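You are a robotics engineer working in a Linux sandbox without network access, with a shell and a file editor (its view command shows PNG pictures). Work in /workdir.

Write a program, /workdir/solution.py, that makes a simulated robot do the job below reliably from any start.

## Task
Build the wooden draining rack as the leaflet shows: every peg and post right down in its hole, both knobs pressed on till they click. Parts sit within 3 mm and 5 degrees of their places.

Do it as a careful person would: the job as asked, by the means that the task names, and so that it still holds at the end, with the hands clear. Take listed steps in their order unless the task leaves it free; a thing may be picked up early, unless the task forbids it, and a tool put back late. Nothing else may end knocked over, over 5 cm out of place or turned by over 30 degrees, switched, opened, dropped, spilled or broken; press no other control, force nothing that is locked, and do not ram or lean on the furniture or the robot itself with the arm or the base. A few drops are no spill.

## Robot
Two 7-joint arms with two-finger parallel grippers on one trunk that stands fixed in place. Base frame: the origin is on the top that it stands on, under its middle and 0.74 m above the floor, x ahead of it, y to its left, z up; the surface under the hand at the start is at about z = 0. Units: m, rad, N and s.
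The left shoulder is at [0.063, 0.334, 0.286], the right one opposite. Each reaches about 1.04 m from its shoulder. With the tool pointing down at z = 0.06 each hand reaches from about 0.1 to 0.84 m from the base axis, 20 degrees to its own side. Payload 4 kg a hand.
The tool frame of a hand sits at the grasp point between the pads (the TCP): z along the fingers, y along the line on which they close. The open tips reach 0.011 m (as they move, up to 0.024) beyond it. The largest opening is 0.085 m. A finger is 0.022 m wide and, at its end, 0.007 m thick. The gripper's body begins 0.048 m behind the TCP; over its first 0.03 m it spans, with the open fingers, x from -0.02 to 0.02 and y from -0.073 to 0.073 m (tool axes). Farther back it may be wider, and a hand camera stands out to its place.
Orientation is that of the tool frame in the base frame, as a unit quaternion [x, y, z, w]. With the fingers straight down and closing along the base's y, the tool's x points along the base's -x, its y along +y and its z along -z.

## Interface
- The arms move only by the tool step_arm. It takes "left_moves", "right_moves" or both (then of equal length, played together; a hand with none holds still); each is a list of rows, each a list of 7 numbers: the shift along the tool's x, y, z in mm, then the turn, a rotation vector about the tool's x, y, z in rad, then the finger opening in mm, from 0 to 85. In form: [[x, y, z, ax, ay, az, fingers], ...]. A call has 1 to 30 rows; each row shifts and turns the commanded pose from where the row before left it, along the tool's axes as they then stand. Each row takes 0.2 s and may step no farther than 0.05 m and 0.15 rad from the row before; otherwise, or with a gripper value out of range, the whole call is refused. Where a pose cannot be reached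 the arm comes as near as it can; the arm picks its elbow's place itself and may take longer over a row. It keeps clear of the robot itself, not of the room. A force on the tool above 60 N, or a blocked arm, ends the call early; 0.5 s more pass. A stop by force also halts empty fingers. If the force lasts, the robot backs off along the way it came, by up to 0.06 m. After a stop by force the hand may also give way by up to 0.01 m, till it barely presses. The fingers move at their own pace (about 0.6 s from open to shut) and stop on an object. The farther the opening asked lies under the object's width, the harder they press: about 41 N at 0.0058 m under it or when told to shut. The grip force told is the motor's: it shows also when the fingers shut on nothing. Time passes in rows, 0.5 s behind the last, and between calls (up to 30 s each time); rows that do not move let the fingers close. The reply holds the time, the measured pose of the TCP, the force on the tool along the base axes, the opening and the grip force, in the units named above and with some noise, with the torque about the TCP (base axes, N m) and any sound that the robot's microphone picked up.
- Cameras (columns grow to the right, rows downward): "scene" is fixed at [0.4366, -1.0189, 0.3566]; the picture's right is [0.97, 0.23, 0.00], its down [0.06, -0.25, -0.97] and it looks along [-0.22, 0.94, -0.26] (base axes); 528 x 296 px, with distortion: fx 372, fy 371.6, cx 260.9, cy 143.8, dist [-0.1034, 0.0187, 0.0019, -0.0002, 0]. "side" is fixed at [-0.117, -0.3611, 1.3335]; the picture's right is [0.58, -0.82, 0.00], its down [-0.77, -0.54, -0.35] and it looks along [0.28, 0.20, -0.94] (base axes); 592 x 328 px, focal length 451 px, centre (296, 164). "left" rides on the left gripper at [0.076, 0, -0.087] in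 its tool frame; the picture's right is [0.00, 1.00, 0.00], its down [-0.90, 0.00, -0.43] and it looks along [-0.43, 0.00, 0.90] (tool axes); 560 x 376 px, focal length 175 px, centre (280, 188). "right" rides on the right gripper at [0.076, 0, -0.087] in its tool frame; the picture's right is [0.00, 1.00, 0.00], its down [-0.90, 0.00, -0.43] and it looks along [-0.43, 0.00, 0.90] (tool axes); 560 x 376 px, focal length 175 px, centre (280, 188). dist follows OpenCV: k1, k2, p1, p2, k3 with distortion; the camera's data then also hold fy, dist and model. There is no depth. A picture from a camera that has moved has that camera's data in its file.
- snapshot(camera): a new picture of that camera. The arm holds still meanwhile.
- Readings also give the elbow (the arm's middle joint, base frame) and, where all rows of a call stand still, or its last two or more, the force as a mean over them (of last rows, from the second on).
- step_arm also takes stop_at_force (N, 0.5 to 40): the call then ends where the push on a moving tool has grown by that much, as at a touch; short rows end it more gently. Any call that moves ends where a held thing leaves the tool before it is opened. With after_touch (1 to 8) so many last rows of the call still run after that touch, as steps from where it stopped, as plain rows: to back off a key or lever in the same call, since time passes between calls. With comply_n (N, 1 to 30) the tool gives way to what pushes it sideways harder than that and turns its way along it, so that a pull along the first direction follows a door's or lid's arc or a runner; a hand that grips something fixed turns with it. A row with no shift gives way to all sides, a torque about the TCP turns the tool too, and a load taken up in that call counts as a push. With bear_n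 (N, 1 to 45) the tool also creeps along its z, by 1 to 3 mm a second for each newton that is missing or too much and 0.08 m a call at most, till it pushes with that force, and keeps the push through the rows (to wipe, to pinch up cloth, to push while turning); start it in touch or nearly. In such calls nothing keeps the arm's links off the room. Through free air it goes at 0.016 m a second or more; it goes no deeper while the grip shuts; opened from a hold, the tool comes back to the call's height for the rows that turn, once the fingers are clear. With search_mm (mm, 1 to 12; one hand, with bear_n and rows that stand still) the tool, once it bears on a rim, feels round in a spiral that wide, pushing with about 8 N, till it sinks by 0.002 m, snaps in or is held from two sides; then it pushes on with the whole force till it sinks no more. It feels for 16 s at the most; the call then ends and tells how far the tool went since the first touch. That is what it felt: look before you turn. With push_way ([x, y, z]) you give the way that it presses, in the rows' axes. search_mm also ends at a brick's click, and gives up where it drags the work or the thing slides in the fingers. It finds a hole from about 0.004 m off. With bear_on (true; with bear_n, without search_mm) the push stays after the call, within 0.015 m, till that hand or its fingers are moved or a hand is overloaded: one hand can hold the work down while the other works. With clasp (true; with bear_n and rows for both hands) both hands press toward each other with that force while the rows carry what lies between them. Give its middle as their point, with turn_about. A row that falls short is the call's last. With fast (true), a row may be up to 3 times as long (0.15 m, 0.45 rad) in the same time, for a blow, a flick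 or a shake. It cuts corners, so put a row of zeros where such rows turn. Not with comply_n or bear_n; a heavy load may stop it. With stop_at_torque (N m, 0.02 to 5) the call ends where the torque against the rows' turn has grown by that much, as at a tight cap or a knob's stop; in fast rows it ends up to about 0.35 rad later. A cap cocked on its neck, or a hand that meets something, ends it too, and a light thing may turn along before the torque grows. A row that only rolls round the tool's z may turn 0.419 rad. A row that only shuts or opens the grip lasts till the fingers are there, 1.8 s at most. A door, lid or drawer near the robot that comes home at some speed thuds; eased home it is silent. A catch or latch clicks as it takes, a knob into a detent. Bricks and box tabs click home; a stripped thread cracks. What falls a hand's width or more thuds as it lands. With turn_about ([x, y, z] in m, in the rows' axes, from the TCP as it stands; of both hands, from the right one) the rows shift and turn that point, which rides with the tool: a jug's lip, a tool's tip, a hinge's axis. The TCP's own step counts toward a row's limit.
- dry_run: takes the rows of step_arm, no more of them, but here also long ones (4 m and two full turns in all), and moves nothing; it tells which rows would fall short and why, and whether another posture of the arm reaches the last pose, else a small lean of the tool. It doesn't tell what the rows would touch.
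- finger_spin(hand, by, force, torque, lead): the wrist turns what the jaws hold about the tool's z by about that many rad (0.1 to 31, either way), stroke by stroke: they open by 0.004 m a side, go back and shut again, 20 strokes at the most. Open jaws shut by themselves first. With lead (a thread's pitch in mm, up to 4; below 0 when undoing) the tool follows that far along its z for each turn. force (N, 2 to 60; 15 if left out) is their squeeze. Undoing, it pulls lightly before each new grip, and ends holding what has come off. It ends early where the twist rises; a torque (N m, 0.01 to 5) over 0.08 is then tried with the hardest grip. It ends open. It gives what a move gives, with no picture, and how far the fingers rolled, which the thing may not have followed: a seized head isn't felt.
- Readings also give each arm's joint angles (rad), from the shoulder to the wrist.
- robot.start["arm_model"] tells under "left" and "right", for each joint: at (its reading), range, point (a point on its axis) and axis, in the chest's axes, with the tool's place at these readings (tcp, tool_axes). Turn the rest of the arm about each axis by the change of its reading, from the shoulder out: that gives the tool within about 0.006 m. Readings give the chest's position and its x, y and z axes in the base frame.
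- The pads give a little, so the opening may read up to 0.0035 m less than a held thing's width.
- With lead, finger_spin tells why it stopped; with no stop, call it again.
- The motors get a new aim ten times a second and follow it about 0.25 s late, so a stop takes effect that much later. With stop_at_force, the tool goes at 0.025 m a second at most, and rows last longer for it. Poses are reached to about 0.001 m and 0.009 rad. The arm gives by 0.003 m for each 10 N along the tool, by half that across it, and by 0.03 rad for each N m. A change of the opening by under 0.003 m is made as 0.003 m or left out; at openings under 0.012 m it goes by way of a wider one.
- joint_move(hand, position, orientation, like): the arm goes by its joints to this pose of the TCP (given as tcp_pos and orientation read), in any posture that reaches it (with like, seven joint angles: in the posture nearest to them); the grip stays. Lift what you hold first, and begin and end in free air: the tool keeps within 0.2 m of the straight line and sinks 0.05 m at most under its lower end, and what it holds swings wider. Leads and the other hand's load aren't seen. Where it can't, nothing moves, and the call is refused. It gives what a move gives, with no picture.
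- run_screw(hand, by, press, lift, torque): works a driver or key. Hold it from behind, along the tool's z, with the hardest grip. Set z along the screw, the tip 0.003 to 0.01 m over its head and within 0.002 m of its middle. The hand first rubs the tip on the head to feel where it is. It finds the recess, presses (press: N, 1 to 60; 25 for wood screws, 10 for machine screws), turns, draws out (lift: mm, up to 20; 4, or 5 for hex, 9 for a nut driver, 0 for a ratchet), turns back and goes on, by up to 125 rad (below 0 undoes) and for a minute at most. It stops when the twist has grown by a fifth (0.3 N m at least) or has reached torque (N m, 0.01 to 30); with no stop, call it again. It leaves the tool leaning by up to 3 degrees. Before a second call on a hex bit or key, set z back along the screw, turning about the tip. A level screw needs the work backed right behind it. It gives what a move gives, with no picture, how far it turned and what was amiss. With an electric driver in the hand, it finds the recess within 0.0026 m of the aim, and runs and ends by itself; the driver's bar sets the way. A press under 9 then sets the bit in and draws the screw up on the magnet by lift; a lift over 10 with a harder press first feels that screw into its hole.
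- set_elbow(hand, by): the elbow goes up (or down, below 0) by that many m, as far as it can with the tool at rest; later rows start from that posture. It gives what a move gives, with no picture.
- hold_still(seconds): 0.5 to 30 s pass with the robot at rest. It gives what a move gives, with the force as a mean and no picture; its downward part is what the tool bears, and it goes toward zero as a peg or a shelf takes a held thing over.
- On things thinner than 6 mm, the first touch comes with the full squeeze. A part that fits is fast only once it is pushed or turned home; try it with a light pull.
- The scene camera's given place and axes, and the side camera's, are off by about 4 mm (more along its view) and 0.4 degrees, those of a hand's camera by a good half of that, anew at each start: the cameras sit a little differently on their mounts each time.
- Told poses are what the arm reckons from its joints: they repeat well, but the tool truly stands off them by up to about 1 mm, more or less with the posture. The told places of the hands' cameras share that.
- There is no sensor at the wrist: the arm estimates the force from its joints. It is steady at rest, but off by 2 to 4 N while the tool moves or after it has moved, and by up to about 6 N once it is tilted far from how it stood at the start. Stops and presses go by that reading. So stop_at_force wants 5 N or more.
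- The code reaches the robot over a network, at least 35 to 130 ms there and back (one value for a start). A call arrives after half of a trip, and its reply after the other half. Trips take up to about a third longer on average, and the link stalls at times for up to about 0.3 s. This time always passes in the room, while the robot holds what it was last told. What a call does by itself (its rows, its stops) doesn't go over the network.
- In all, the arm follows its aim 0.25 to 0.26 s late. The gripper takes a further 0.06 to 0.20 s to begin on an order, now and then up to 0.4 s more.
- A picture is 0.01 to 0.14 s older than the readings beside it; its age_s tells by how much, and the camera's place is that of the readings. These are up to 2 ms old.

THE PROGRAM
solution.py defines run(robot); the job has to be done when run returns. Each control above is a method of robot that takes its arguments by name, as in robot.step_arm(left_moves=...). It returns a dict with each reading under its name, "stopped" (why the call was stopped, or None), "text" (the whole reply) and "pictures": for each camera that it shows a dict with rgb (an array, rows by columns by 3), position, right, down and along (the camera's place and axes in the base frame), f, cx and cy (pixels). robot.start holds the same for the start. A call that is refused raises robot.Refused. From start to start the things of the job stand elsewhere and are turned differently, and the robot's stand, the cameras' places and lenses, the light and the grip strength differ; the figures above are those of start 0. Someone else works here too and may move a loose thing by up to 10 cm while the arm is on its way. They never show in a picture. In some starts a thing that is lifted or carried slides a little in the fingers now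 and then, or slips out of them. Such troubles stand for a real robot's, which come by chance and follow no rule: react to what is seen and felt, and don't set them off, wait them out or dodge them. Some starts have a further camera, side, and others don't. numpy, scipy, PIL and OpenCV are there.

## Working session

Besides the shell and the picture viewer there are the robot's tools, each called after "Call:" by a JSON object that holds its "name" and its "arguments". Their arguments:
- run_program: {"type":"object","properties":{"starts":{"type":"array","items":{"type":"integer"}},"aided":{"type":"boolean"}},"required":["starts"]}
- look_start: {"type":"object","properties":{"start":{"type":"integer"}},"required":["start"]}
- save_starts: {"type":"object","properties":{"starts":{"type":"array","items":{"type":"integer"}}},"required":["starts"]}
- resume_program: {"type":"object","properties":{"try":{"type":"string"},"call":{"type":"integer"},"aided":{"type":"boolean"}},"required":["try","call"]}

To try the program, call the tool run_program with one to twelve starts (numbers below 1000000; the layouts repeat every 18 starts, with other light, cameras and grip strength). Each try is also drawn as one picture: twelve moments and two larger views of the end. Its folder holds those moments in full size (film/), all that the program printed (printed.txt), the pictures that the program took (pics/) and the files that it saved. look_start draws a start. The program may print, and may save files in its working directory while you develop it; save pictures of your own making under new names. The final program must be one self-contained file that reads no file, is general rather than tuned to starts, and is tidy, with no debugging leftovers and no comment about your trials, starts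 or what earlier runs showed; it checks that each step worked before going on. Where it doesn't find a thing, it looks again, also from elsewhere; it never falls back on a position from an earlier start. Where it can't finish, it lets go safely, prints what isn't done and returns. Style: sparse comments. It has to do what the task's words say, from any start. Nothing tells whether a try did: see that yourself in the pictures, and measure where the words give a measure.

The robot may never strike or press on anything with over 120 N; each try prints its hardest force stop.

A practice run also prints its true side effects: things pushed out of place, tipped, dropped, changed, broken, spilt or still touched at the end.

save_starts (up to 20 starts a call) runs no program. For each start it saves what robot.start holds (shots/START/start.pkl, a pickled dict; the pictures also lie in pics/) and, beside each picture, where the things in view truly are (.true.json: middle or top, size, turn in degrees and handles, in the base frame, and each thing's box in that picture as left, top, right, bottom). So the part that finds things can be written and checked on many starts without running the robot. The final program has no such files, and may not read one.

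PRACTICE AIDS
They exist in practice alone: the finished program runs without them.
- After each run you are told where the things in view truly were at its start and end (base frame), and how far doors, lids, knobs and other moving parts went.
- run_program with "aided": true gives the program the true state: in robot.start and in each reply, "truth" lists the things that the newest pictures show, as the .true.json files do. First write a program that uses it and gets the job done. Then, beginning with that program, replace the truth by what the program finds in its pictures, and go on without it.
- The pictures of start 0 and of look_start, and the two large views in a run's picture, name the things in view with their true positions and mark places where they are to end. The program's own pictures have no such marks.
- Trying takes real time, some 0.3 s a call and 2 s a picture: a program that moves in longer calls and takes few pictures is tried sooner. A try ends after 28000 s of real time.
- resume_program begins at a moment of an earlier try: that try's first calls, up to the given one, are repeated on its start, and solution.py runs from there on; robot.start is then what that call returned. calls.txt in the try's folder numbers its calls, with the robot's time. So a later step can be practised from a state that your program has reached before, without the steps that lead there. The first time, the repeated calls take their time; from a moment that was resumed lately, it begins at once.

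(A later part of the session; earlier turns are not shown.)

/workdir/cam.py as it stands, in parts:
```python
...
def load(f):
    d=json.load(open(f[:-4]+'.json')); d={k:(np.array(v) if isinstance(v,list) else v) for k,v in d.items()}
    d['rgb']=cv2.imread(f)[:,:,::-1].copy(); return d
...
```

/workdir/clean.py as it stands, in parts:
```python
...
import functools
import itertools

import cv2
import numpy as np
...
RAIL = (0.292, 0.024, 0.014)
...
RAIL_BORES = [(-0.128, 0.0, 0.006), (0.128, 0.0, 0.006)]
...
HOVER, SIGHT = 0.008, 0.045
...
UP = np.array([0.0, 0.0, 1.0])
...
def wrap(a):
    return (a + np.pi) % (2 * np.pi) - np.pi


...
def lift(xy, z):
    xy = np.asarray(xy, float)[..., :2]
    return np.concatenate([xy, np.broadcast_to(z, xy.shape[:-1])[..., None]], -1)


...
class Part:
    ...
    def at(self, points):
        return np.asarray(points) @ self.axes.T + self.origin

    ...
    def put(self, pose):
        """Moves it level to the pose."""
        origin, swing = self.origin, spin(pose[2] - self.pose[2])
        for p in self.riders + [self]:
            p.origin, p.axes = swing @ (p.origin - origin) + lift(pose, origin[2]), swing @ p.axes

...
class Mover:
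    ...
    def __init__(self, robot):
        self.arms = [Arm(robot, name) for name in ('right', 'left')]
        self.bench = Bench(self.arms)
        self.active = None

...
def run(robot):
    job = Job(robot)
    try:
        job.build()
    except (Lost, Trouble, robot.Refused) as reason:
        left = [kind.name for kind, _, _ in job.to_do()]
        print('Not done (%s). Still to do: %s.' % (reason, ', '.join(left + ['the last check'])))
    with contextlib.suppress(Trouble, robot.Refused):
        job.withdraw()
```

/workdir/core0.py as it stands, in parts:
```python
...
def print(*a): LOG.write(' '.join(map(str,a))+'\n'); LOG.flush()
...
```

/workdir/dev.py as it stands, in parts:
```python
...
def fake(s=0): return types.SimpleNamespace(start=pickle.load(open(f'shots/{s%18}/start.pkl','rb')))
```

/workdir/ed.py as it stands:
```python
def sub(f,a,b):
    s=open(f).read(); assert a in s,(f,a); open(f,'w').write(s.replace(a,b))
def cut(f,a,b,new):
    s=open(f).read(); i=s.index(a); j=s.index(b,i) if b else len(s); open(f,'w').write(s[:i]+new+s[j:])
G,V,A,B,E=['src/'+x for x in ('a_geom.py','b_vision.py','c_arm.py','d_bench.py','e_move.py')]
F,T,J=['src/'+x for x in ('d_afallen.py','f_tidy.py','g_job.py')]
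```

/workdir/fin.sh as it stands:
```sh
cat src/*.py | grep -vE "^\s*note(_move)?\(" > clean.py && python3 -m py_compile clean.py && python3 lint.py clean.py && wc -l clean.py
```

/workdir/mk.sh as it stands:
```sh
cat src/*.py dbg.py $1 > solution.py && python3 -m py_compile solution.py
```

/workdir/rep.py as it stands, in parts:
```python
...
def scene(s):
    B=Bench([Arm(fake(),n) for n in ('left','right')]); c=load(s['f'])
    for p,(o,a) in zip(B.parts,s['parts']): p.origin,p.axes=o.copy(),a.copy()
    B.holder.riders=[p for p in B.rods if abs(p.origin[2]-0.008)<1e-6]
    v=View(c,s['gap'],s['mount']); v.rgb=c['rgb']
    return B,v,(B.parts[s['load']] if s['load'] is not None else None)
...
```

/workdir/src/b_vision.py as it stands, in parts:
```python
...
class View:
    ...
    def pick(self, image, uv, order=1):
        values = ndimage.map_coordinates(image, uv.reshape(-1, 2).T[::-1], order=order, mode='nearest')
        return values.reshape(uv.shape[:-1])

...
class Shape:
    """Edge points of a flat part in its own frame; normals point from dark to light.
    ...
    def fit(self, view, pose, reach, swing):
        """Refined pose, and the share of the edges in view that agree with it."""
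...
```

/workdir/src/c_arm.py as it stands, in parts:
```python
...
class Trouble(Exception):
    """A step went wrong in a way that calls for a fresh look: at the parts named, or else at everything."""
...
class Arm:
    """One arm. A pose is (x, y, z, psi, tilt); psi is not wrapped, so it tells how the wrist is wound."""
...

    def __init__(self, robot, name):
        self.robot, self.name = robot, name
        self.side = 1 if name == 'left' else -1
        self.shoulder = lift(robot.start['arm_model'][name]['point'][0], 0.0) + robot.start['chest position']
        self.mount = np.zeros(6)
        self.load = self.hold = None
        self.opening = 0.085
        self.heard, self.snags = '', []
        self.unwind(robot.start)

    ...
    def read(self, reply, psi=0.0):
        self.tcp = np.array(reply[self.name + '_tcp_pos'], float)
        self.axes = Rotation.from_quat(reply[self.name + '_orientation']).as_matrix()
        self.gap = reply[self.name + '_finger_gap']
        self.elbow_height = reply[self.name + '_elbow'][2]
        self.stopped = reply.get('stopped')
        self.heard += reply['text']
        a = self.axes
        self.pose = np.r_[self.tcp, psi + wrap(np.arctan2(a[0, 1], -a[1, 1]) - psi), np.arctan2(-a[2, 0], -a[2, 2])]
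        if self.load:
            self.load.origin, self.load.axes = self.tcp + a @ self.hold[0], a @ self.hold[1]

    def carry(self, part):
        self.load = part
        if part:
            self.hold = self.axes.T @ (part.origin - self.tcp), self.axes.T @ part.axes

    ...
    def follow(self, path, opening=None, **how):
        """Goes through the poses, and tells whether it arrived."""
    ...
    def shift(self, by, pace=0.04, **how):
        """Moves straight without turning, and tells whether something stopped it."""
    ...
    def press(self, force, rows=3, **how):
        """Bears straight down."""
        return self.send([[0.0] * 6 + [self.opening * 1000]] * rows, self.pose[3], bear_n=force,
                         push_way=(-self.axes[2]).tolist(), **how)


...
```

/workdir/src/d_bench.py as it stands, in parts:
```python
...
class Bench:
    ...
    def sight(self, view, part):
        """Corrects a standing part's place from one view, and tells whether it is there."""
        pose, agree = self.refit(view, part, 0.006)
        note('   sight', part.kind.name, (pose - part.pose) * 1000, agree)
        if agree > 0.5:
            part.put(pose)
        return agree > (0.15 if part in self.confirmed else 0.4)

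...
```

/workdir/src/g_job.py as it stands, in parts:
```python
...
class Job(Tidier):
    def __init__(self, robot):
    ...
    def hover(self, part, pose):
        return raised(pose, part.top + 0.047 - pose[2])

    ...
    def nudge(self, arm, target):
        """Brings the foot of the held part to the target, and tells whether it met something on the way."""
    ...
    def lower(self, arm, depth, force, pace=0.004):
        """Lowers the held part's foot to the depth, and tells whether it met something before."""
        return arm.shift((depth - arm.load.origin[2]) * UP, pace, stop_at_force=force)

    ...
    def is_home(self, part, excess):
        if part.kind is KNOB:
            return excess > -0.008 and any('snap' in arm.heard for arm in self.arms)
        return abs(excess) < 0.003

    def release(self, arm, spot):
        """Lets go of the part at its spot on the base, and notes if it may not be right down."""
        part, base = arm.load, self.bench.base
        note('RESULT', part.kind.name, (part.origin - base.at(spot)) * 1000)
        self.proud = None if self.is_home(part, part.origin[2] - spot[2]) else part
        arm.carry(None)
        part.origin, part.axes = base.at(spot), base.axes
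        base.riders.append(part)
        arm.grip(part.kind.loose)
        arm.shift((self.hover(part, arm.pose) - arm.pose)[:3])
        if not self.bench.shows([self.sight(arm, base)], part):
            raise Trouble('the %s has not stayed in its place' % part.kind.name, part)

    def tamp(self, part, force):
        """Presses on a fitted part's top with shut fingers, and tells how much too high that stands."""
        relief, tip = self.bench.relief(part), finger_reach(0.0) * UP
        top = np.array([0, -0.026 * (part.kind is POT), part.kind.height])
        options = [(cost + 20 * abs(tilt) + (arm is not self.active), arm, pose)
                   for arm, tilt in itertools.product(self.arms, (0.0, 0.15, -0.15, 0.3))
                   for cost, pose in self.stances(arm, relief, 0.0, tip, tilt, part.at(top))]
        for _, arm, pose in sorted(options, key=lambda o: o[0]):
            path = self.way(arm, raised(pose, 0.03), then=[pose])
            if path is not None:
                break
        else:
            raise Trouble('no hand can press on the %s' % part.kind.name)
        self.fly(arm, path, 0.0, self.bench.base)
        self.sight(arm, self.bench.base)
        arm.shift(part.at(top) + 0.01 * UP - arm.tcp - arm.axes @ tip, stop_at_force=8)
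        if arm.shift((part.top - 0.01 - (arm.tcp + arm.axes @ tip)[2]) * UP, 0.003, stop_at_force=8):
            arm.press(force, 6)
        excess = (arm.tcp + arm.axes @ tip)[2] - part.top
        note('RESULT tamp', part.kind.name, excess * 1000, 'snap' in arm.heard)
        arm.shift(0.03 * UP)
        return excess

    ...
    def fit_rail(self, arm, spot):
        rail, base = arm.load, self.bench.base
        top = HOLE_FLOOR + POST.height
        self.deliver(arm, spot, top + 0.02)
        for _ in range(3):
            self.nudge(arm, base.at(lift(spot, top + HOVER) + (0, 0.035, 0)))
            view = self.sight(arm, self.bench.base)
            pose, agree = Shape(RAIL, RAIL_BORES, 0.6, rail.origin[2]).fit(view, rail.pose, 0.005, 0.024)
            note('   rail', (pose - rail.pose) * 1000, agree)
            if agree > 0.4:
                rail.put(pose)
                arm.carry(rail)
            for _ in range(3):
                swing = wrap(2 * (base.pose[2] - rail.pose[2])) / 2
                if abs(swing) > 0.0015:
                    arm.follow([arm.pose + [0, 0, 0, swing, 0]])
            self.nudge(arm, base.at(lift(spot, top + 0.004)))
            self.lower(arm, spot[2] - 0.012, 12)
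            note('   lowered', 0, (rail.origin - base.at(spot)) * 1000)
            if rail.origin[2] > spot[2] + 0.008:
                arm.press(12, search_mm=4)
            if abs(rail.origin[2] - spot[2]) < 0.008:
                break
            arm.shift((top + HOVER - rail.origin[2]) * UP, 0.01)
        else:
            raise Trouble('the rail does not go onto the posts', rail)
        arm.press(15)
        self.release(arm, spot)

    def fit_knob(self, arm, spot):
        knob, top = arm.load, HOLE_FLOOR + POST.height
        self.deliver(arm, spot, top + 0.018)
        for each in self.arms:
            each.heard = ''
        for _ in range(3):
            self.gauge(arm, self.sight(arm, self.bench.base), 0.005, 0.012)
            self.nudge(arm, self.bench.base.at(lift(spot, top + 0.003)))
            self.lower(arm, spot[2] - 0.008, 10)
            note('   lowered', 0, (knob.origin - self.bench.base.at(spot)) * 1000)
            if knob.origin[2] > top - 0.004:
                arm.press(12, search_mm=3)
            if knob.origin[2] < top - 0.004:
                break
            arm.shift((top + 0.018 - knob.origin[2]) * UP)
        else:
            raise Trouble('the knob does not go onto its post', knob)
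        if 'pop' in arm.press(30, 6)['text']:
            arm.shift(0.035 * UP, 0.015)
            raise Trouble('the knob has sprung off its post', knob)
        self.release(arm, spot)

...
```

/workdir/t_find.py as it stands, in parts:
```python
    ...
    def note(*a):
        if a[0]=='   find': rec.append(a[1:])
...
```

```bash
cd /workdir && cat > /tmp/e.py <<'EOF'
from ed import *
sub(G, "import itertools\n", "import itertools\nimport re\n")
sub(A, "    def __init__(self, robot, name):\n        self.robot, self.name = robot, name\n",
       "    def __init__(self, robot, name, heard):\n        self.robot, self.name, self.heard = robot, name, heard\n")
sub(A, "        self.heard, self.snags = '', []\n", "        self.snags = []\n")
sub(A, "        self.heard += reply['text']\n", "        self.heard += re.findall(r'\\b(?:snap|pop)\\b', reply['text'])\n")
sub(E, "        self.arms = [Arm(robot, name) for name in ('right', 'left')]\n",
       "        self.heard = []\n        self.arms = [Arm(robot, name, self.heard) for name in ('right', 'left')]\n")
sub(J, "excess > -0.008 and any('snap' in arm.heard for arm in self.arms)", "excess > -0.008 and self.heard[-1:] == ['snap']")
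sub(J, """        self.proud = None if self.is_home(part, part.origin[2] - spot[2]) else part
        arm.carry(None)
""", """        self.proud, excess = part, part.origin[2] - spot[2]
        arm.carry(None)
""")
sub(J, """        arm.shift((self.hover(part, arm.pose) - arm.pose)[:3])
        if not""", """        arm.shift((self.hover(part, arm.pose) - arm.pose)[:3])
        if self.is_home(part, excess):
            self.proud = None
        if not""")
sub(J, "excess * 1000, 'snap' in arm.heard)", "excess * 1000, self.heard)")
sub(J, """        for each in self.arms:
            each.heard = ''
""", """        self.heard.clear()
""")
sub(J, """        if 'pop' in arm.press(30, 6)['text']:
""", """        arm.press(30, 6)
        if self.heard[-1:] == ['pop']:
""")
cut(J, "        for _ in range(3):\n            self.nudge(arm, base.at(lift(spot, top + HOVER) + (0, 0.035, 0)))", "        arm.press(15)\n", """        self.nudge(arm, base.at(lift(spot, top + HOVER) + (0, 0.035, 0)))
        view = self.sight(arm, base)
        pose, agree = Shape(RAIL, RAIL_BORES, 0.6, rail.origin[2]).fit(view, rail.pose, 0.005, 0.024)
        note('   rail', (pose - rail.pose) * 1000, agree)
        if agree > 0.4:
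            rail.put(pose)
            arm.carry(rail)
        for _ in range(3):
            swing = wrap(2 * (base.pose[2] - rail.pose[2])) / 2
            if abs(swing) > 0.0015:
                arm.follow([arm.pose + [0, 0, 0, swing, 0]])
        self.nudge(arm, base.at(lift(spot, top + 0.004)))
        self.lower(arm, spot[2] - 0.012, 12)
        note('   lowered', 0, (rail.origin - base.at(spot)) * 1000)
        if rail.origin[2] > spot[2] + 0.008:
            arm.press(12, search_mm=4)
        if abs(rail.origin[2] - spot[2]) > 0.008:
            arm.shift((top + 0.025 - rail.origin[2]) * UP, 0.01)
            raise Trouble('the rail does not go onto the posts', rail)
""")
sub('rep.py', "Arm(fake(),n)", "Arm(fake(),n,[])")
EOF
PYTHONPATH=. python3 /tmp/e.py && sh mk.sh && sed -n '/def fit_rail/,/def to_do/p' src/g_job.py; sed -n 1,30p runs/035_start1003/calls.txt | cut -c1-200; python3 - <<'EOF'
import pickle
s=pickle.load(open('/workdir/shots/0/start.pkl','rb')); print(s['text'][:1500])
EOF
```

```text
    def fit_rail(self, arm, spot):
        rail, base = arm.load, self.bench.base
        top = HOLE_FLOOR + POST.height
        self.deliver(arm, spot, top + 0.02)
        self.nudge(arm, base.at(lift(spot, top + HOVER) + (0, 0.035, 0)))
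        view = self.sight(arm, base)
        pose, agree = Shape(RAIL, RAIL_BORES, 0.6, rail.origin[2]).fit(view, rail.pose, 0.005, 0.024)
        note('   rail', (pose - rail.pose) * 1000, agree)
        if agree > 0.4:
            rail.put(pose)
            arm.carry(rail)
        for _ in range(3):
            swing = wrap(2 * (base.pose[2] - rail.pose[2])) / 2
            if abs(swing) > 0.0015:
                arm.follow([arm.pose + [0, 0, 0, swing, 0]])
        self.nudge(arm, base.at(lift(spot, top + 0.004)))
        self.lower(arm, spot[2] - 0.012, 12)
        note('   lowered', 0, (rail.origin - base.at(spot)) * 1000)
        if rail.origin[2] > spot[2] + 0.008:
            arm.press(12, search_mm=4)
        if abs(rail.origin[2] - spot[2]) > 0.008:
            arm.shift((top + 0.025 - rail.origin[2]) * UP, 0.01)
            raise Trouble('the rail does not go onto the posts', rail)
        arm.press(15)
        self.release(arm, spot)

    def fit_knob(self, arm, spot):
        knob, top = arm.load, HOLE_FLOOR + POST.height
        self.deliver(arm, spot, top + 0.018)
        self.heard.clear()
        for _ in range(3):
            self.gauge(arm, self.sight(arm, self.bench.base), 0.005, 0.012)
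            self.nudge(arm, self.bench.base.at(lift(spot, top + 0.003)))
            self.lower(arm, spot[2] - 0.008, 10)
            note('   lowered', 0, (knob.origin - self.bench.base.at(spot)) * 1000)
            if knob.origin[2] > top - 0.004:
                arm.press(12, search_mm=3)
            if knob.origin[2] < top - 0.004:
                break
            arm.shift((top + 0.018 - knob.origin[2]) * UP)
        else:
            raise Trouble('the knob does not go onto its post', knob)
        arm.press(30, 6)
        if self.heard[-1:] == ['pop']:
            arm.shift(0.035 * UP, 0.015)
            raise Trouble('the knob has sprung off its post', knob)
        self.release(arm, spot)

    # ---- the order of work

    def to_do(self):
1 1.1 s step_arm
2 2.1 s step_arm
3 2.2 s dry_run
4 4.9 s step_arm
5 7.7 s step_arm
6 7.7 s dry_run
7 11.2 s step_arm
8 14.8 s step_arm
9 18.3 s step_arm
10 18.4 s dry_run
11 22.4 s step_arm
12 24.5 s step_arm
13 24.6 s snapshot
14 24.6 s dry_run
15 27.4 s step_arm
16 27.4 s snapshot
17 27.5 s dry_run
18 30.9 s step_arm
19 30.9 s snapshot
20 31.0 s dry_run
21 34.3 s step_arm
22 34.4 s snapshot
23 34.4 s dry_run
24 38.8 s step_arm
25 42.9 s step_arm
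26 43.0 s dry_run
27 46.9 s step_arm
28 49.0 s step_arm
29 49.1 s snapshot
30 49.2 s dry_run
clock: 0.0
left_tcp_pos: [0.5432, -0.0235, 0.3352]
left_orientation: [-0.001, 1.0, 0.0, 0.001]
left_wrist_force: [0.0, 0.0, 0.0]
left_moment: [0.0, 0.0, 0.0]
left_finger_gap: 0.0852
left_gripper_force: 0.1
left_joint angles: [0.581, 0.763, -0.155, 0.644, 0.108, 1.74, 2.466]
left_elbow: [0.3051, 0.176, 0.5909]
right_tcp_pos: [0.4006, -0.368, 0.3328]
right_orientation: [0.0, 1.0, 0.0, 0.001]
right_wrist_force: [0.0, 0.0, 0.0]
right_moment: [0.0, 0.0, 0.0]
right_finger_gap: 0.0852
right_gripper_force: 0.2
right_joint angles: [1.906, -0.639, 1.306, 1.719, 0.616, 1.606, 2.505]
right_elbow: [0.1509, -0.5591, 0.6269]
chest position: [-0.0001, -0.0001, 0.2857]
chest axes: [[1.0, 0.0004, 0.0], [-0.0004, 1.0, 0.0], [0.0, 0.0, 1.0]]
```

Call:
{"name": "run_program", "arguments": {"starts": [1003,1016]}}

```text
start 1003: the program ran to its end; ended at 679 s after 486 calls; force stops 0; side effects: none; picture: runs/036_start1003/film.png
truly, at the start (base frame, m): rack base middle [0.243, -0.004, 0.015], turned -34.0 degrees; plate peg middle [0.252, 0.208, 0.056], turned -86.0 degrees; plate peg middle [0.249, 0.253, 0.056], turned -86.0 degrees; plate peg middle [0.297, 0.212, 0.056], turned -86.0 degrees; plate peg middle [0.294, 0.256, 0.056], turned -86.0 degrees; plate peg middle [0.342, 0.215, 0.056], turned -86.0 degrees; plate peg middle [0.339, 0.26, 0.056], turned -86.0 degrees; plate peg middle [0.387, 0.218, 0.056], turned -86.0 degrees; plate peg middle [0.384, 0.263, 0.056], turned -86.0 degrees; rail post middle [0.432, 0.221, 0.089], turned -86.0 degrees; rail post middle [0.429, 0.266, 0.089], turned -86.0 degrees; cloth rail middle [0.487, -0.079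, 0.007], turned -87.0 degrees; cutlery pot middle [0.339, -0.262, 0.048], turned 14.0 degrees; rail knob middle [0.326, -0.181, 0.013], turned -158.0 degrees; rail knob middle [0.207, -0.226, 0.013], turned -71.0 degrees; rack leaflet middle [0.624, 0.079, 0.133], turned -90.0 degrees
truly, at the end (base frame, m): rack base middle [0.243, -0.004, 0.015], turned -34.0 degrees; plate peg middle [0.188, -0.022, 0.058], turned -74.0 degrees; plate peg middle [0.221, -0.045, 0.058], turned -107.0 degrees; plate peg middle [0.123, 0.022, 0.058], turned -149.0 degrees; plate peg middle [0.155, 0.0, 0.058], turned -153.0 degrees; plate peg middle [0.221, 0.025, 0.058], turned 179.0 degrees; plate peg middle [0.254, 0.003, 0.058], turned 156.0 degrees; plate peg middle [0.155, 0.07, 0.058], turned -147.0 degrees; plate peg middle [0.188, 0.048, 0.058], turned 147.0 degrees; rail post middle [0.167, 0.111, 0.091], turned -47.0 degrees; rail post middle [0.378, -0.033, 0.091], turned -124.0 degrees; cloth rail middle [0.272, 0.038, 0.152], turned -34.0 degrees; cutlery pot middle [0.302, -0.068, 0.058], turned 165.0 degrees; rail knob middle [0.167, 0.111, 0.172], turned 172.0 degrees; rail knob middle [0.378, -0.033, 0.172], turned 151.0 degrees; plinth ring middle [0.273, -0.765, 0.007], turned -90.0 degrees
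truly, parts that move: white pizza box lid flap turns from 90 (shut) to 0 (open) degrees: 0 at the start, 0 to 0 on the way, 0 at the end

start 1016: the program ran to its end; ended at 718 s after 466 calls; force stops 0; side effects: none; picture: runs/036_start1016/film.png
truly, at the start (base frame, m): rack base middle [0.253, -0.07, 0.015], turned -41.0 degrees; plate peg middle [0.221, 0.131, 0.056], turned -65.0 degrees; plate peg middle [0.202, 0.172, 0.056], turned -65.0 degrees; plate peg middle [0.262, 0.15, 0.056], turned -65.0 degrees; plate peg middle [0.243, 0.191, 0.056], turned -65.0 degrees; plate peg middle [0.303, 0.169, 0.056], turned -65.0 degrees; plate peg middle [0.284, 0.21, 0.056], turned -65.0 degrees; plate peg middle [0.344, 0.188, 0.056], turned -65.0 degrees; plate peg middle [0.325, 0.228, 0.056], turned -65.0 degrees; rail post middle [0.384, 0.206, 0.089], turned -65.0 degrees; rail post middle [0.366, 0.247, 0.089], turned -65.0 degrees; cloth rail middle [0.473, -0.236, 0.007], turned 87.0 degrees; cutlery pot middle [0.377, -0.286, 0.048], turned 72.0 degrees; rail knob middle [0.306, -0.289, 0.013], turned -45.0 degrees; rail knob middle [0.386, -0.397, 0.013], turned 158.0 degrees; rack leaflet middle [0.623, -0.116, 0.133], turned -89.0 degrees
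truly, at the end (base frame, m): rack base middle [0.253, -0.07, 0.015], turned -41.0 degrees; plate peg middle [0.196, -0.082, 0.058], turned -131.0 degrees; plate peg middle [0.227, -0.108, 0.058], turned -81.0 degrees; plate peg middle [0.136, -0.03, 0.058], turned -131.0 degrees; plate peg middle [0.167, -0.056, 0.058], turned -148.0 degrees; plate peg middle [0.234, -0.038, 0.058], turned -158.0 degrees; plate peg middle [0.265, -0.064, 0.058], turned 147.0 degrees; plate peg middle [0.174, 0.014, 0.058], turned -178.0 degrees; plate peg middle [0.204, -0.012, 0.058], turned 147.0 degrees; rail post middle [0.19, 0.053, 0.091], turned 80.0 degrees; rail post middle [0.384, -0.114, 0.091], turned -122.0 degrees; cloth rail middle [0.288, -0.03, 0.152], turned 139.0 degrees; cutlery pot middle [0.305, -0.141, 0.058], turned -105.0 degrees; rail knob middle [0.384, -0.114, 0.172], turned 64.0 degrees; rail knob middle [0.19, 0.053, 0.172], turned 154.0 degrees; base seal middle [0.288, -0.58, 0.023], turned -90.0 degrees
truly, parts that move: white pizza box right lid wing turns from 90 (shut) to 0 (open) degrees: 0 at the start, 0 to 0 on the way, 0 at the end
```

```bash
cd /workdir
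sh fin.sh; cat src/b_vision.py src/d_afallen.py | grep -vE "^\s*note\("
```

```text
undefined top self
2026 clean.py


# ---------------------------------------------------------------- seeing

class View:
    """A hand camera's picture, its colours taken relative to the table's."""

    def __init__(self, picture, gap, mount):
        self.f = picture['f']
        self.centre = np.array([picture['cx'], picture['cy']], float)
        self.told = np.asarray(picture['position'], float)
        u, _, vt = np.linalg.svd(np.stack([picture[k] for k in ('right', 'down', 'along')], 1))
        self.told_axes = u @ vt
        self.remount(mount)
        c, s = np.cos(0.446), np.sin(0.446)
        self.tool_axes = self.told_axes @ np.array([[0, 1, 0], [-c, 0, -s], [-s, 0, c]])
        self.tool = self.told - self.tool_axes @ CAMERA
        rgb = np.asarray(picture['rgb'], np.float32)[..., :3]
        self.free = np.ones(rgb.shape[:2], np.float32)
        self.free[int(self.centre[1] + 0.72 * self.f):] = 0
        fingers = [s @ self.tool_axes.T + self.tool for s in gripper_solids(gap)[:8]]
        self.between = self.free * ~self.silhouette(fingers, 1)
        self.free[self.silhouette(fingers, 7)] = 0
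        log = np.log(cv2.GaussianBlur(rgb, (0, 0), 0.8) + 6)
        lab = np.stack([log.mean(2), log[..., 0] - log[..., 1], log[..., 1] - log[..., 2]], -1)
        pixels = lab[self.free > 0][::7]
        pixels = pixels[(pixels[:, 1] > 0.05) & (pixels[:, 1] < 0.45)]
        table = np.array([4.9, 0.23, 0.38])
        if len(pixels) > 100:
            pixels = pixels[pixels[:, 2] > np.percentile(pixels[:, 2], 90) - 0.08]
            table = np.median(pixels[pixels[:, 0] >= np.percentile(pixels[:, 0], 30)], 0)
        light, red, yellow = np.moveaxis((lab - table).astype(np.float32), -1, 0)
        self.light, self.red, self.yellow = light, red, yellow
        self.grey = cv2.GaussianBlur(rgb @ np.float32([0.45, 0.55, 0]), (0, 0), 0.6)
        paint = np.exp(table[0] + np.array([[2, 1], [-1, 1], [-1, -2]]) @ table[1:] / 3)
        tones = cv2.GaussianBlur(rgb, (0, 0), 0.6) / np.float32(paint)
        self.gold, self.jade = tones @ np.float32([-0.3, 1, -0.35]), tones @ np.float32([-0.75, 1, 0])
        vivid = step(-red, 0.33, 0.55)
        self.teal = vivid * step(yellow, -0.6, -0.45)
        self.wood = step(red - yellow - 0.1 * light, 0.1, 0.2) * step(red, -0.17, -0.1) * step(-light, 0, 0.15)
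        self.slate = (step(-red, 0.1, 0.17) * step(-yellow, 0.2, 0.28) * step(-light, 0.1, 0.3)
                      * step(light, -1.3, -1.05) * (1 - vivid))
        self.table = (step(yellow - 0.12 * np.minimum(light, 0), -0.16, -0.1) * step(red, -0.16, -0.11)
                      * step(yellow - red, -0.14, -0.1) * step(-yellow, -0.28, -0.2) * step(light, -1.0, -0.8))

    def remount(self, mount):
        self.pos = self.told + self.told_axes @ mount[:3]
        self.axes = self.told_axes @ Rotation.from_rotvec(mount[3:]).as_matrix()

    def project(self, points):
        d = (np.asarray(points) - self.pos) @ self.axes
        return np.clip(self.centre - 0.5 + self.f * d[..., :2] / np.maximum(d[..., 2:], 0.004), -9e3, 9e3)

    def ray(self, uv):
        return lift((np.asarray(uv) + 0.5 - self.centre) / self.f, 1.0) @ self.axes.T

    def back(self, uv, z):
        d = self.ray(uv)
        return self.pos + d * ((z - self.pos[2]) / d[..., 2])[..., None]

    def silhouette(self, solids, grow=0):
        mask = np.zeros(self.free.shape, np.uint8)
        for s in solids:
            hull = cv2.convexHull(np.round(self.project(s) * 8).astype(np.int32))
            cv2.fillConvexPoly(mask, hull, 1, shift=3)
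        return cv2.dilate(mask, np.ones((2 * grow + 1,) * 2, np.uint8)) > 0

    def without(self, parts, grow=2):
        """The same view with these parts left out."""
        view = copy.copy(self)
        solids = [s for p in parts for s in p.solids() if ((s - self.pos) @ self.axes[:, 2]).min() > 0.005]
        view.free = self.free * ~self.silhouette(solids, grow)
        return view

    def close_up(self):
        """The same view, right up to the fingers."""
        view = copy.copy(self)
        view.free = self.between
        return view

    def pick(self, image, uv, order=1):
        values = ndimage.map_coordinates(image, uv.reshape(-1, 2).T[::-1], order=order, mode='nearest')
        return values.reshape(uv.shape[:-1])

    def sample(self, image, points):
        return self.pick(image, self.project(points))

    def sees(self, points):
        uv = self.project(points)
        inside = np.all((uv > 1) & (uv < np.array(self.free.shape[::-1]) - 2), -1)
        return inside & (self.pick(self.free, uv, 0) > 0.5)

    def edges(self, image, points, normals, reach):
        uv = self.project(points)
        along = self.project(points + 0.001 * normals) - uv
        found, rise = self.rises(image, uv, along / np.maximum(norm(along), 1e-9)[:, None], reach)
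        return found, rise * self.sees(points)

    def rises(self, image, uv, along, reach):
        """Pixels near these where the image rises most in the given ways, and by how much."""
        t = np.arange(-reach - 0.5, reach + 0.6, 0.25)
        line = self.pick(image, uv[:, None] + t[:, None] * along[:, None])
        rise = ndimage.gaussian_filter1d(line, 2.0, axis=1, order=1, mode='nearest') * 4
        k = np.clip(rise.argmax(1), 1, len(t) - 2)
        a, b, c = (rise[np.arange(len(k)), k + i] for i in (-1, 0, 1))
        shift = t[k] + 0.125 * (a - c) / np.minimum(a - 2 * b + c, -1e-9)
        good = (abs(shift) < reach) & (b >= a) & (b >= c)
        return uv + np.where(good, shift, 0)[:, None] * along, np.where(good, np.maximum(b, 0), 0)


class Shape:
    """Edge points of a flat part in its own frame; normals point from dark to light.

    With by_hue its outline must show in colour too, which a shadow's edge does not.
    Bores that may be filled don't count in a search.
    """

    def __init__(self, size, bores=(), outline=1.0, level=0.0, by_hue=False, filled=False):
        self.level, self.top = level, level + size[2]
        uv, normal, group = [], [], []
        for axis, s in itertools.product((0, 1), (-1, 1)):
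            n = np.eye(2)[axis] * s
            run = np.linspace(-1, 1, int(size[1 - axis] / 0.008) + 4) * (size[1 - axis] / 2 - 0.004)
            uv.append(n * size[axis] / 2 + run[:, None] * np.eye(2)[1 - axis])
            normal.append(np.tile(n, (len(run), 1)))
            group += [-1] * len(run)
        for i, (u, v, r) in enumerate(bores):
            n = heading(np.linspace(0, 2 * np.pi, 20 if r < 0.02 else 40, endpoint=False))
            uv.append((u, v) + r * n)
            normal.append(n)
            group += [i] * len(n)
        self.uv, self.normal, self.group = np.vstack(uv), np.vstack(normal), np.array(group)
        self.weight = np.where(self.group < 0, outline, 1.0)
        self.hued, self.sought = (self.group < 0) * int(by_hue), (self.group < 0) | (not filled)

    def points(self, view, pose):
        xy, n = place(pose, self.uv), turn(self.normal, pose[2])
        side_seen = (self.group < 0) & (((view.pos[:2] - xy) * n).sum(1) > 0)
        return lift(xy, np.where(side_seen, self.level, self.top)), lift(n, 0.0)

    def search(self, views, pose, reach, swing):
        """The pose within reach and swing at which the edges show best."""
        line = np.linspace(-reach, reach, 2 * min(int(reach / 0.0015), 7) + 1)
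        shifts = lift(np.stack(np.meshgrid(line, line), -1).reshape(-1, 1, 2), 0.0)
        turns = np.linspace(-swing, swing, 2 * min(int(swing / 0.012), 5) + 1)
        score = np.zeros((len(turns), len(shifts)))
        for view in views:
            p, n = self.points(view, pose)
            images = [view.light + 1.5 * view.yellow, 0.3 * view.light + 2.2 * view.yellow]
            gy, gx = np.stack([np.gradient(cv2.GaussianBlur(i, (0, 0), 0.9)) * view.free for i in images], -1)
            d = view.project(p + 0.001 * n) - view.project(p)
            d /= norm(d)[:, None]
            for i, a in enumerate(turns):
                uv = np.round(view.project(lift(turn(p[:, :2] - pose[:2], a) + pose[:2], p[:, 2]) + shifts)).astype(int)
                u, v = np.clip(uv[..., 0], 0, gx.shape[1] - 1), np.clip(uv[..., 1], 0, gx.shape[0] - 1)
                rise = gx[v, u, self.hued] * d[:, 0] + gy[v, u, self.hued] * d[:, 1]
                score[i] += np.tanh(rise * (u == uv[..., 0]) * (v == uv[..., 1]) / 0.1) @ self.sought
        i, k = np.unravel_index(score.argmax(), score.shape)
        return pose + [*shifts[k, 0, :2], turns[i]]

    def measure(self, view, pose, reach=2.0):
        p, n = self.points(view, pose)
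        uv, rise = view.edges(view.grey, p, n, reach)
        contrast = rise / (view.pick(view.grey, uv) + 10)
        pixel = norm(p - view.pos) / view.f
        out, inner = (view.sample(view.yellow, p + s * pixel[:, None] * n) for s in (2, -2))
        no_shadow = np.maximum(step(out - inner, 0.02, 0.1), 1 - self.hued)
        return uv, p[:, 2], step(contrast, 0.025, 0.12) * self.weight * no_shadow, pixel

    def misfit(self, view, pose, seen):
        uv, z, _, pixel = seen
        off = view.back(uv, z)[:, :2] - place(pose, self.uv)
        return (off * turn(self.normal, pose[2])).sum(1) / pixel

    def fit(self, view, pose, reach, swing):
        """Refined pose, and the share of the edges in view that agree with it."""
        if reach:
            pose = self.search([view], pose, reach, swing)
        x, kind = np.r_[pose, 0, 0], (self.group >= 0).astype(int)
        for width in (2.5, 1.5):
            seen = self.measure(view, x[:3], width)

            def cost(y):
                off = self.misfit(view, y[:3], seen) - y[3:][kind]
                return np.r_[off * seen[2], (y[:3] - pose) * (30, 30, 4), y[3:] * 2]
            x = least_squares(cost, x, loss='cauchy', f_scale=0.3, x_scale=[1e-3, 1e-3, 1e-2, 1, 1]).x
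        shown = view.sees(self.points(view, x[:3])[0])
        agree = (abs(self.misfit(view, x[:3], seen) - x[3:][kind]) < 0.8) & (seen[2] > 0.1 * self.weight)
        return x[:3], (agree & shown).sum() / max(shown.sum(), 0.15 * len(self.uv))


BASE_SHAPE = Shape(BASE, BORES, 0.35)
SHAPES = {BOARD: BASE_SHAPE, BLOCK: Shape(HOLDER, SOCKET_BORES, 0.7, by_hue=True, filled=True),
          BAR: Shape(RAIL, RAIL_BORES, 0.6, by_hue=True)}


def calibrate(views, pose, mount):
    """The camera's error on its mount, from views of the base at several turns of the hand."""
    seen = []
    for v in views:
        own, _ = BASE_SHAPE.fit(v, pose, 0.012, 0.036)
        x = np.r_[mount, own]
        for width in (4.0, 2.5, 1.5):
            s = BASE_SHAPE.measure(v, x[6:], width)

            def single(y):
                v.remount(y[:6])
                return np.r_[BASE_SHAPE.misfit(v, y[6:], s) * s[2], (y[:6] - mount) * 60]
            x = least_squares(single, x, loss='cauchy', f_scale=0.3 * width, x_scale=1e-3).x
            v.remount(x[:6])
        seen.append(BASE_SHAPE.measure(v, x[6:], 1.5))
    kind = (BASE_SHAPE.group >= 0).astype(int)

    def cost(y):
        parts = [y[:3] * 100, y[3:6] * 80]
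        for v, s in zip(views, seen):
            v.remount(y[:6])
            parts.append((BASE_SHAPE.misfit(v, y[6:9], s) - y[9:][kind]) * s[2])
        return np.concatenate(parts)
    y = np.r_[mount, pose, 0, 0]
    for loss, scale in (('soft_l1', 1.0), ('cauchy', 0.35)):
        y = least_squares(cost, y, loss=loss, f_scale=scale, x_scale=[1e-3] * 9 + [1, 1]).x
    return y[:6], y[6:9]


def outline(view, solid):
    """Pixels along a convex solid's outline, their outward normals and the points there."""
    uv = view.project(solid)
    order = cv2.convexHull(uv.astype(np.float32), returnPoints=False)[:, 0]
    order = np.r_[order, order[0]]
    length = np.r_[0, np.cumsum(norm(np.diff(uv[order], axis=0)))]
    s = np.linspace(0, length[-1], int(min(length[-1], 400)), endpoint=False)
    i = np.searchsorted(length, s, 'right') - 1
    t = ((s - length[i]) / (length[i + 1] - length[i]))[:, None]
    a, b = order[i], order[i + 1]
    d = uv[b] - uv[a]
    normal = np.stack([d[:, 1], -d[:, 0]], 1) / norm(d)[:, None]
    normal *= np.sign(((uv[a] - uv.mean(0)) * normal).sum(1))[:, None]
    depth = (solid - view.pos) @ view.axes[:, 2]
    w = t * depth[a, None] / (t * depth[a, None] + (1 - t) * depth[b, None])
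    return uv[a] + t * d, normal, solid[a] + w * (solid[b] - solid[a])


def match(view, image, uv, normal, reach, contrast):
    """The shift in pixels that lays an outline on the edge of a bright thing, and the share that agrees."""
    gy, gx = np.gradient(cv2.GaussianBlur(image, (0, 0), 0.8))
    line = np.arange(-reach, reach + 0.1, 0.5 if reach < 12 else 1.0)
    shifts = np.stack(np.meshgrid(line, line), -1).reshape(-1, 2)
    q = uv + shifts[:, None]
    fall = -(view.pick(gx, q) * normal[:, 0] + view.pick(gy, q) * normal[:, 1]) * view.pick(view.free, q, 0)
    share = 1 / (abs(normal) @ abs(normal).sum(0) + 1e-6)
    score = np.tanh(fall / contrast) @ share / share.sum() - 0.1 * (norm(shifts) / reach) ** 2
    x = np.r_[shifts[score.argmax()], 0.0]
    rows = np.c_[normal, np.ones(len(uv))]
    for width in (2.0, 1.5):
        found, rise = view.rises(-image, uv + x[:2], normal, width)
        weight = step(rise, 0.3 * contrast, contrast) * view.pick(view.free, found, 0)
        off = ((found - uv) * normal).sum(1)
        for _ in range(5):
            w = weight / (1 + ((off - rows @ x) / 0.4) ** 2)
            x += np.linalg.solve(rows.T @ (rows * w[:, None]) + np.diag([0.2, 0.2, 3.0]),
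                                 rows.T @ (w * (off - rows @ x)) - [0, 0, 3.0 * x[2]])
    agree = (abs(off - rows @ x) < 0.8) & (weight > 0.2)
    shown = view.pick(view.free, uv + x[:2], 0) > 0
    return x[:2], (agree @ share) / max(shown @ share, 0.5 * share.sum())


class Sheet:
    """A grid over the table."""

    def __init__(self, cell, x=(-0.15, 0.8), y=(-0.8, 0.75)):
        self.cell, self.origin = cell, np.array([x[0], y[0]])
        self.xy = np.stack(np.meshgrid(np.arange(*x, cell), np.arange(*y, cell), indexing='ij'), -1)
        self.shape = self.xy.shape[:2]

    def index(self, xy):
        ij = np.round((np.asarray(xy)[..., :2] - self.origin) / self.cell).astype(int)
        return np.clip(ij[..., 0], 0, self.shape[0] - 1), np.clip(ij[..., 1], 0, self.shape[1] - 1)

    def mosaic(self, views, layer, z):
        points = lift(self.xy, z)
        total, weight = np.zeros(self.shape), np.full(self.shape, 1e-3)
        for v in views:
            w = v.sees(points) * ((v.pos[2] - z) / norm(points - v.pos)) ** 4
            total += w * v.sample(getattr(v, layer), points)
            weight += w
        return (total / weight).astype(np.float32)

    def offsets(self, reach):
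        n = int(reach / self.cell) + 1
        return np.stack(np.mgrid[-n:n + 1, -n:n + 1], -1) * self.cell

    def disc(self, radius):
        return (norm(self.offsets(radius)) <= radius + 1e-6).astype(np.uint8)

    def spots(self, image, size, count, area):
        """Likely poses in the area of a rectangle, or with one size a disc, that stands out."""
        offsets = self.offsets(norm(size[:2]) / 2 + 0.02)
        best, angle = np.full(self.shape, -9.0), np.zeros(self.shape)
        for a in np.arange(0, np.pi, 0.035) if len(size) > 1 else [0]:
            if len(size) > 1:
                out = (abs(turn(offsets, -a)) - np.array(size[:2]) / 2).max(-1)
            else:
                out = norm(offsets) - size[0] / 2
            inner, ring = out < 0, (out > 0.003) & (out < 0.018)
            score = cv2.filter2D(image, -1, np.float32(inner / inner.sum() - ring / ring.sum()),
                                 borderType=cv2.BORDER_CONSTANT)
            angle[score > best] = a
            best = np.maximum(best, score)
        found, best[~area] = [], -9
        for _ in range(count):
            ij = np.unravel_index(best.argmax(), best.shape)
            found.append((best[ij], np.r_[self.xy[ij], angle[ij]]))
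            best[norm(self.xy - self.xy[ij]) < min(size[0], 0.05)] = -9
        return found

    def paint(self, solids):
        """The heights of these solids."""
        heights = np.zeros(self.shape, np.float32)
        for s in sorted(solids, key=lambda s: s[:, 2].max()):
            corners = np.round((s[:, :2] - self.origin)[:, ::-1] / self.cell * 8).astype(np.int32)
            cv2.fillConvexPoly(heights, cv2.convexHull(corners), float(s[:, 2].max()), shift=3)
        return heights


COARSE, FINE = Sheet(0.004), Sheet(0.002)
COARSE_IN_FINE, FINE_IN_COARSE = FINE.index(COARSE.xy), COARSE.index(FINE.xy)


# ---------------------------------------------------------------- finding what has fallen

def local_mean(image, weight, sigma):
    return cv2.GaussianBlur(image * (weight + 1e-4), (0, 0), sigma) / cv2.GaussianBlur(weight + 1e-4, (0, 0), sigma)


def unlike_table(view, free):
    """Where the picture is more olive than the table about it, whose grain and shadows are not: the rods' wood is."""
    bare = ndimage.binary_erosion(view.table * free > 0.5)
    olive = np.zeros_like(free)
    for _ in range(2):
        yellow, red = (x - local_mean(x, np.float32(bare & (olive < 0.03)), 12) for x in (view.yellow, view.red))
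        olive = yellow + 0.54 * abs(yellow) - 1.76 * red
    noise = max(np.percentile(abs(olive[bare]), 60), 0.012) if bare.any() else 1.0
    odd = step(olive / noise, 2.1, 4.5) * step(view.red, -0.16, -0.11)
    return cv2.morphologyEx(odd, cv2.MORPH_OPEN, np.ones((3, 3)))


class Clues:
    """What a view says for or against a fallen part, pixel by pixel: for its faces, and for its dark openings."""

    def __init__(self, view, kind, base, holder, known):
        self.view, free = view, view.without(known).free
        dark = np.zeros_like(free)
        if kind is BAR:
            solid = (view.wood - 0.5) * ~view.silhouette(base.solids(), 2)
            dark = step(local_mean(view.light, view.wood, 8) - view.light, 0.2, 0.7) - 0.4
        elif kind in (KNOB, POT):
            mirroring = step(-view.red, 0.08, 0.22) * step(view.yellow, -0.26, -0.18) * step(-view.light, 0.1, 0.3)
            teal = np.maximum(view.teal, mirroring * (kind is POT))
            solid = np.maximum(teal - 0.5, -0.5 * step(view.light, -1.9, -1.3))
            dark = step(-view.light, 0.6, 1.1) - 0.5
        else:
            tan = step(view.yellow, -0.25, -0.15) * step(view.yellow - view.red + 0.1 * view.light, -0.13, -0.07)
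            stands = view.silhouette(base.solids() + holder.solids())
            inside, outside = (ndimage.binary_erosion(m, iterations=2, border_value=1) for m in (stands, ~stands))
            solid = (tan - 0.5) * inside + (tan * unlike_table(view, outside * free) - 0.35) * outside
        self.layers = np.float32(np.stack([solid, dark], -1) * free[..., None])
        self.layers[0] = 0
        self.sums = self.layers.cumsum(1) - self.layers / 2

    def within(self, points):
        """Each layer's total over the outline of these points."""
        hull = cv2.convexHull(np.float32(self.view.project(points)))[:, 0]
        hull = np.vstack([hull, hull[:1]])
        length = np.r_[0, np.cumsum(norm(hull[1:] - hull[:-1]))]
        u, v = (np.float32(np.interp(np.linspace(0, length[-1], 241), length, c)) for c in hull.T)
        sums = cv2.remap(self.sums, u[None, 1::2], v[None, 1::2], cv2.INTER_LINEAR, borderMode=cv2.BORDER_REPLICATE)
        return (v[2::2] - v[:-2:2]) @ sums[0]

    def pixel(self, point):
        """The area that a pixel covers at this point."""
        offset = point - self.view.pos
        return max(offset @ self.view.axes[:, 2], 0) ** 3 / norm(offset) / self.view.f ** 2

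    def support(self, kind, origin, axes):
        """How much the view speaks for the part lying so."""
        total = sum(self.within(s @ axes.T + origin)[0] for s in kind.solids)
        for mouth in kind.mouths:
            ring = mouth @ axes.T + origin
            if (self.view.pos - ring[0]) @ axes[:, 2] * (mouth[0, 2] - kind.height / 2) > 0:
                total += 2 * self.within(ring)[1]
        return total


def attitudes(kind):
    """The ways in which a part may lie, as yaw, lean and roll, and whether it rests so by itself."""
    pace = min(0.018 / kind.length, 0.5)
    limit = {BAR: 0.6, PEG: np.pi / 2, KNOB: 0}.get(kind, np.pi)
    leans = [(a, False) for a in np.arange(pace, limit, pace)] + [(a, True) for a in kind.rests]
    for (lean, rests), roll in itertools.product(leans, (0, np.pi / 2) if kind is BAR else (0,)):
        count = int(2 * np.pi / pace * (1 if kind is BAR else np.sin(lean))) + 1
        for yaw in np.arange(count) * 2 * np.pi / count:
            yield np.array([yaw, lean, roll]), rests


def guesses(clues, kind, ground, props, area):
    """Likely poses, from dropping the part onto the ground in every attitude wherever the views show something.

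    It can lean only where a prop is near.
    """
    cells, heights = COARSE.xy[area], np.arange(0.002, 0.2, 0.004)
    volume = np.zeros((*COARSE.shape, len(heights)), np.float32)
    points = lift(cells[:, None] + 0 * heights[:, None], heights)
    for c in clues:
        uv = np.float32(c.view.project(points))
        volume[area] += np.concatenate([cv2.remap(c.layers, part, None, cv2.INTER_LINEAR)[..., 0]
                                        for part in np.array_split(uv, 4)]) / len(clues)
    peaks = volume.max(-1)
    hot = peaks >= max(np.sort(peaks, None)[-400], 0.1)
    cells = COARSE.xy[area & (cv2.dilate(np.uint8(hot), COARSE.disc(0.012)) > 0)]
    found = []
    for angles, rests in attitudes(kind) if len(cells) else ():
        axes = attitude(*angles)
        probes, outer = ((p - kind.middle) @ axes.T for p in (kind.probes, kind.corners))
        ij = COARSE.index(cells[:, None] + probes[:, :2])
        sunk = probes[:, 2].min() - outer[:, 2].min()
        z = (ground[ij] - probes[:, 2]).max(1) + sunk
        values = volume[(*ij, np.clip((z[:, None] + probes[:, 2]) / 0.004, 0, len(heights) - 1).astype(int))]
        score = values.mean(1) + 0.03 * rests
        score[~(rests | (props[ij] > z[:, None] + probes[:, 2]).any(1))] = -1
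        for _ in range(2):
            k = score.argmax()
            found.append((score[k], np.r_[cells[k], z[k], angles], rests))
            score[norm(cells - cells[k]) < 0.04] = -1
    best = []
    for score, pose, rests in sorted(found, key=lambda f: -f[0]):
        if score < 0 or len(best) == 20:
            break
        marks = (kind.probes[[0, -1]] - kind.middle) @ attitude(*pose[3:]).T + pose[:3]
        if (sum(norm(p[:3] - pose[:3]) < 0.05 for p, _, _ in best) < 9
                and all(norm(marks - m).max() > 0.012 or (r, p[5]) != (rests, pose[5]) for p, r, m in best)):
            best.append((pose, rests, marks))
    return [b[:2] for b in best]


def backing(clues, kind, pose):
    """How much the views speak for the pose, as a share of the part's size."""
    axes = attitude(*pose[3:])
    areas = [c.pixel(pose[:3]) * c.support(kind, pose[:3] - axes @ kind.middle, axes) for c in clues]
    return sum(areas) / (kind.width * kind.length * max(len(areas), 1))


def closest(clues, point, count):
    return sorted(clues, key=lambda c: norm(c.view.pos - point) - c.view.sees(point))[:count]


def polish(clues, kind, pose, rests):
    """The pose near this one that the views speak for most, and how much they do."""
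    swing, clues = 0.008 / kind.length, closest(clues, pose[:3], 6)
    steps = np.diag([0.003, 0.003, 0.003, swing, swing, 0])[[0, 1, 3] if rests else [0, 1, 2, 3, 4]]

    def doubt(x):
        trial = pose + x @ steps
        sunk = max(-trial[2] - ((kind.corners - kind.middle) @ attitude(*trial[3:])[2]).min() - 0.001, 0)
        return 10 * sunk - backing(clues, kind, trial)
    simplex = np.vstack([np.zeros(len(steps)), np.eye(len(steps))])
    best = minimize(doubt, simplex[0], method='Nelder-Mead',
                    options=dict(initial_simplex=simplex, xatol=0.05, fatol=0.001, maxfev=160))
    return -(1 + 0.08 * rests) * best.fun, pose + best.x @ steps


def orient_knob(views, pose):
    """The pose with the attitude that best explains the knob's outline and the dark spot of its bore."""
    angles = [(yaw, lean, 0) for lean in KNOB.rests for yaw in np.arange(36 if lean % np.pi else 1) * np.pi / 18]
    axes = np.array([attitude(*a) for a in angles])
    corners, bore = ((points - KNOB.middle) @ axes.transpose(0, 2, 1) + pose[:3]
                     for points in (KNOB.corners, lathe((0.0015, 0), (0.0035, 0))))
    ways = heading(np.arange(48) * np.pi / 24)
    rows, cost = lift(ways, 1.0), np.zeros(len(angles))
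    for view in views:
        centre, line = view.project(pose[:3]), pose[:3] - view.pos
        extent = ((view.project(corners) - centre) @ ways.T).max(1)
        radii = np.where(ways @ ways.T > 0.3, extent[:, None] / np.maximum(ways @ ways.T, 0.3), np.inf).min(-1)
        rim = centre + radii.mean(0)[:, None] * ways
        found, rise = view.rises(np.exp(view.red), rim, ways, 0.35 * radii.mean() + 1)
        weight = step(rise / max(np.median(rise), 1e-3), 0.3, 0.6) * view.pick(view.free, found, 0)
        if weight.sum() > 30:
            off = (norm(found - centre) - radii).T
            fit = np.linalg.lstsq(rows * weight[:, None], off * weight[:, None], rcond=None)[0]
            cost += weight @ np.log1p(((off - rows @ fit) / (0.2 + 0.02 * radii.mean())) ** 2)
            body = np.median(view.pick(view.light, centre + 0.65 * (found - centre)))
            dark = step(body - view.pick(view.light, view.project(bore) + fit[:2].T[:, None]), 0.3, 0.9).mean(1)
            cost -= 50 * np.sqrt(np.maximum(axes[:, :, 2] @ line / norm(line), 0)) * (dark - 0.35)
    return np.r_[pose[:3], angles[cost.argmin()]]


def settle(kind, pose):
    """The pose in its plainest form, at rest if it nearly is."""
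    pose, up = pose.copy(), attitude(*pose[3:])[:, 2]
    if kind is not BAR:
        up *= -1 if kind is PEG and up[2] < 0 else 1
        pose[3:5] = np.arctan2(up[1], up[0]), np.arctan2(norm(up[:2]), up[2])
    pose[4] = next((lean for lean in kind.rests if abs(pose[4] - lean) < 0.007 / kind.length), pose[4])
    lowest = pose[2] + ((kind.corners - kind.middle) @ attitude(*pose[3:])[2]).min()
    pose[2] -= lowest * (lowest < 0.005)
    return pose
```

```bash
cd /workdir && cat > /tmp/e.py <<'EOF'
from ed import *
sub(J, "    except (Lost, Trouble, robot.Refused) as reason:\n", "    except Exception as reason:\n")
EOF
PYTHONPATH=. python3 /tmp/e.py && sh fin.sh && cp clean.py solution.py && grep -n "note\|print\|open(" solution.py; awk 'length>120' solution.py | wc -l; md5sum solution.py
```

```text
undefined top self
2026 clean.py
1810:        """Lets go of the part at its spot on the base, and notes if it may not be right down."""
1997:                print('Looking again:', trouble)
2024:        print('Not done (%s). Still to do: %s.' % (reason, ', '.join(left + ['the last check'])))
0
b84a90d8f80bd670f4ed4332d8db6131  solution.py
```

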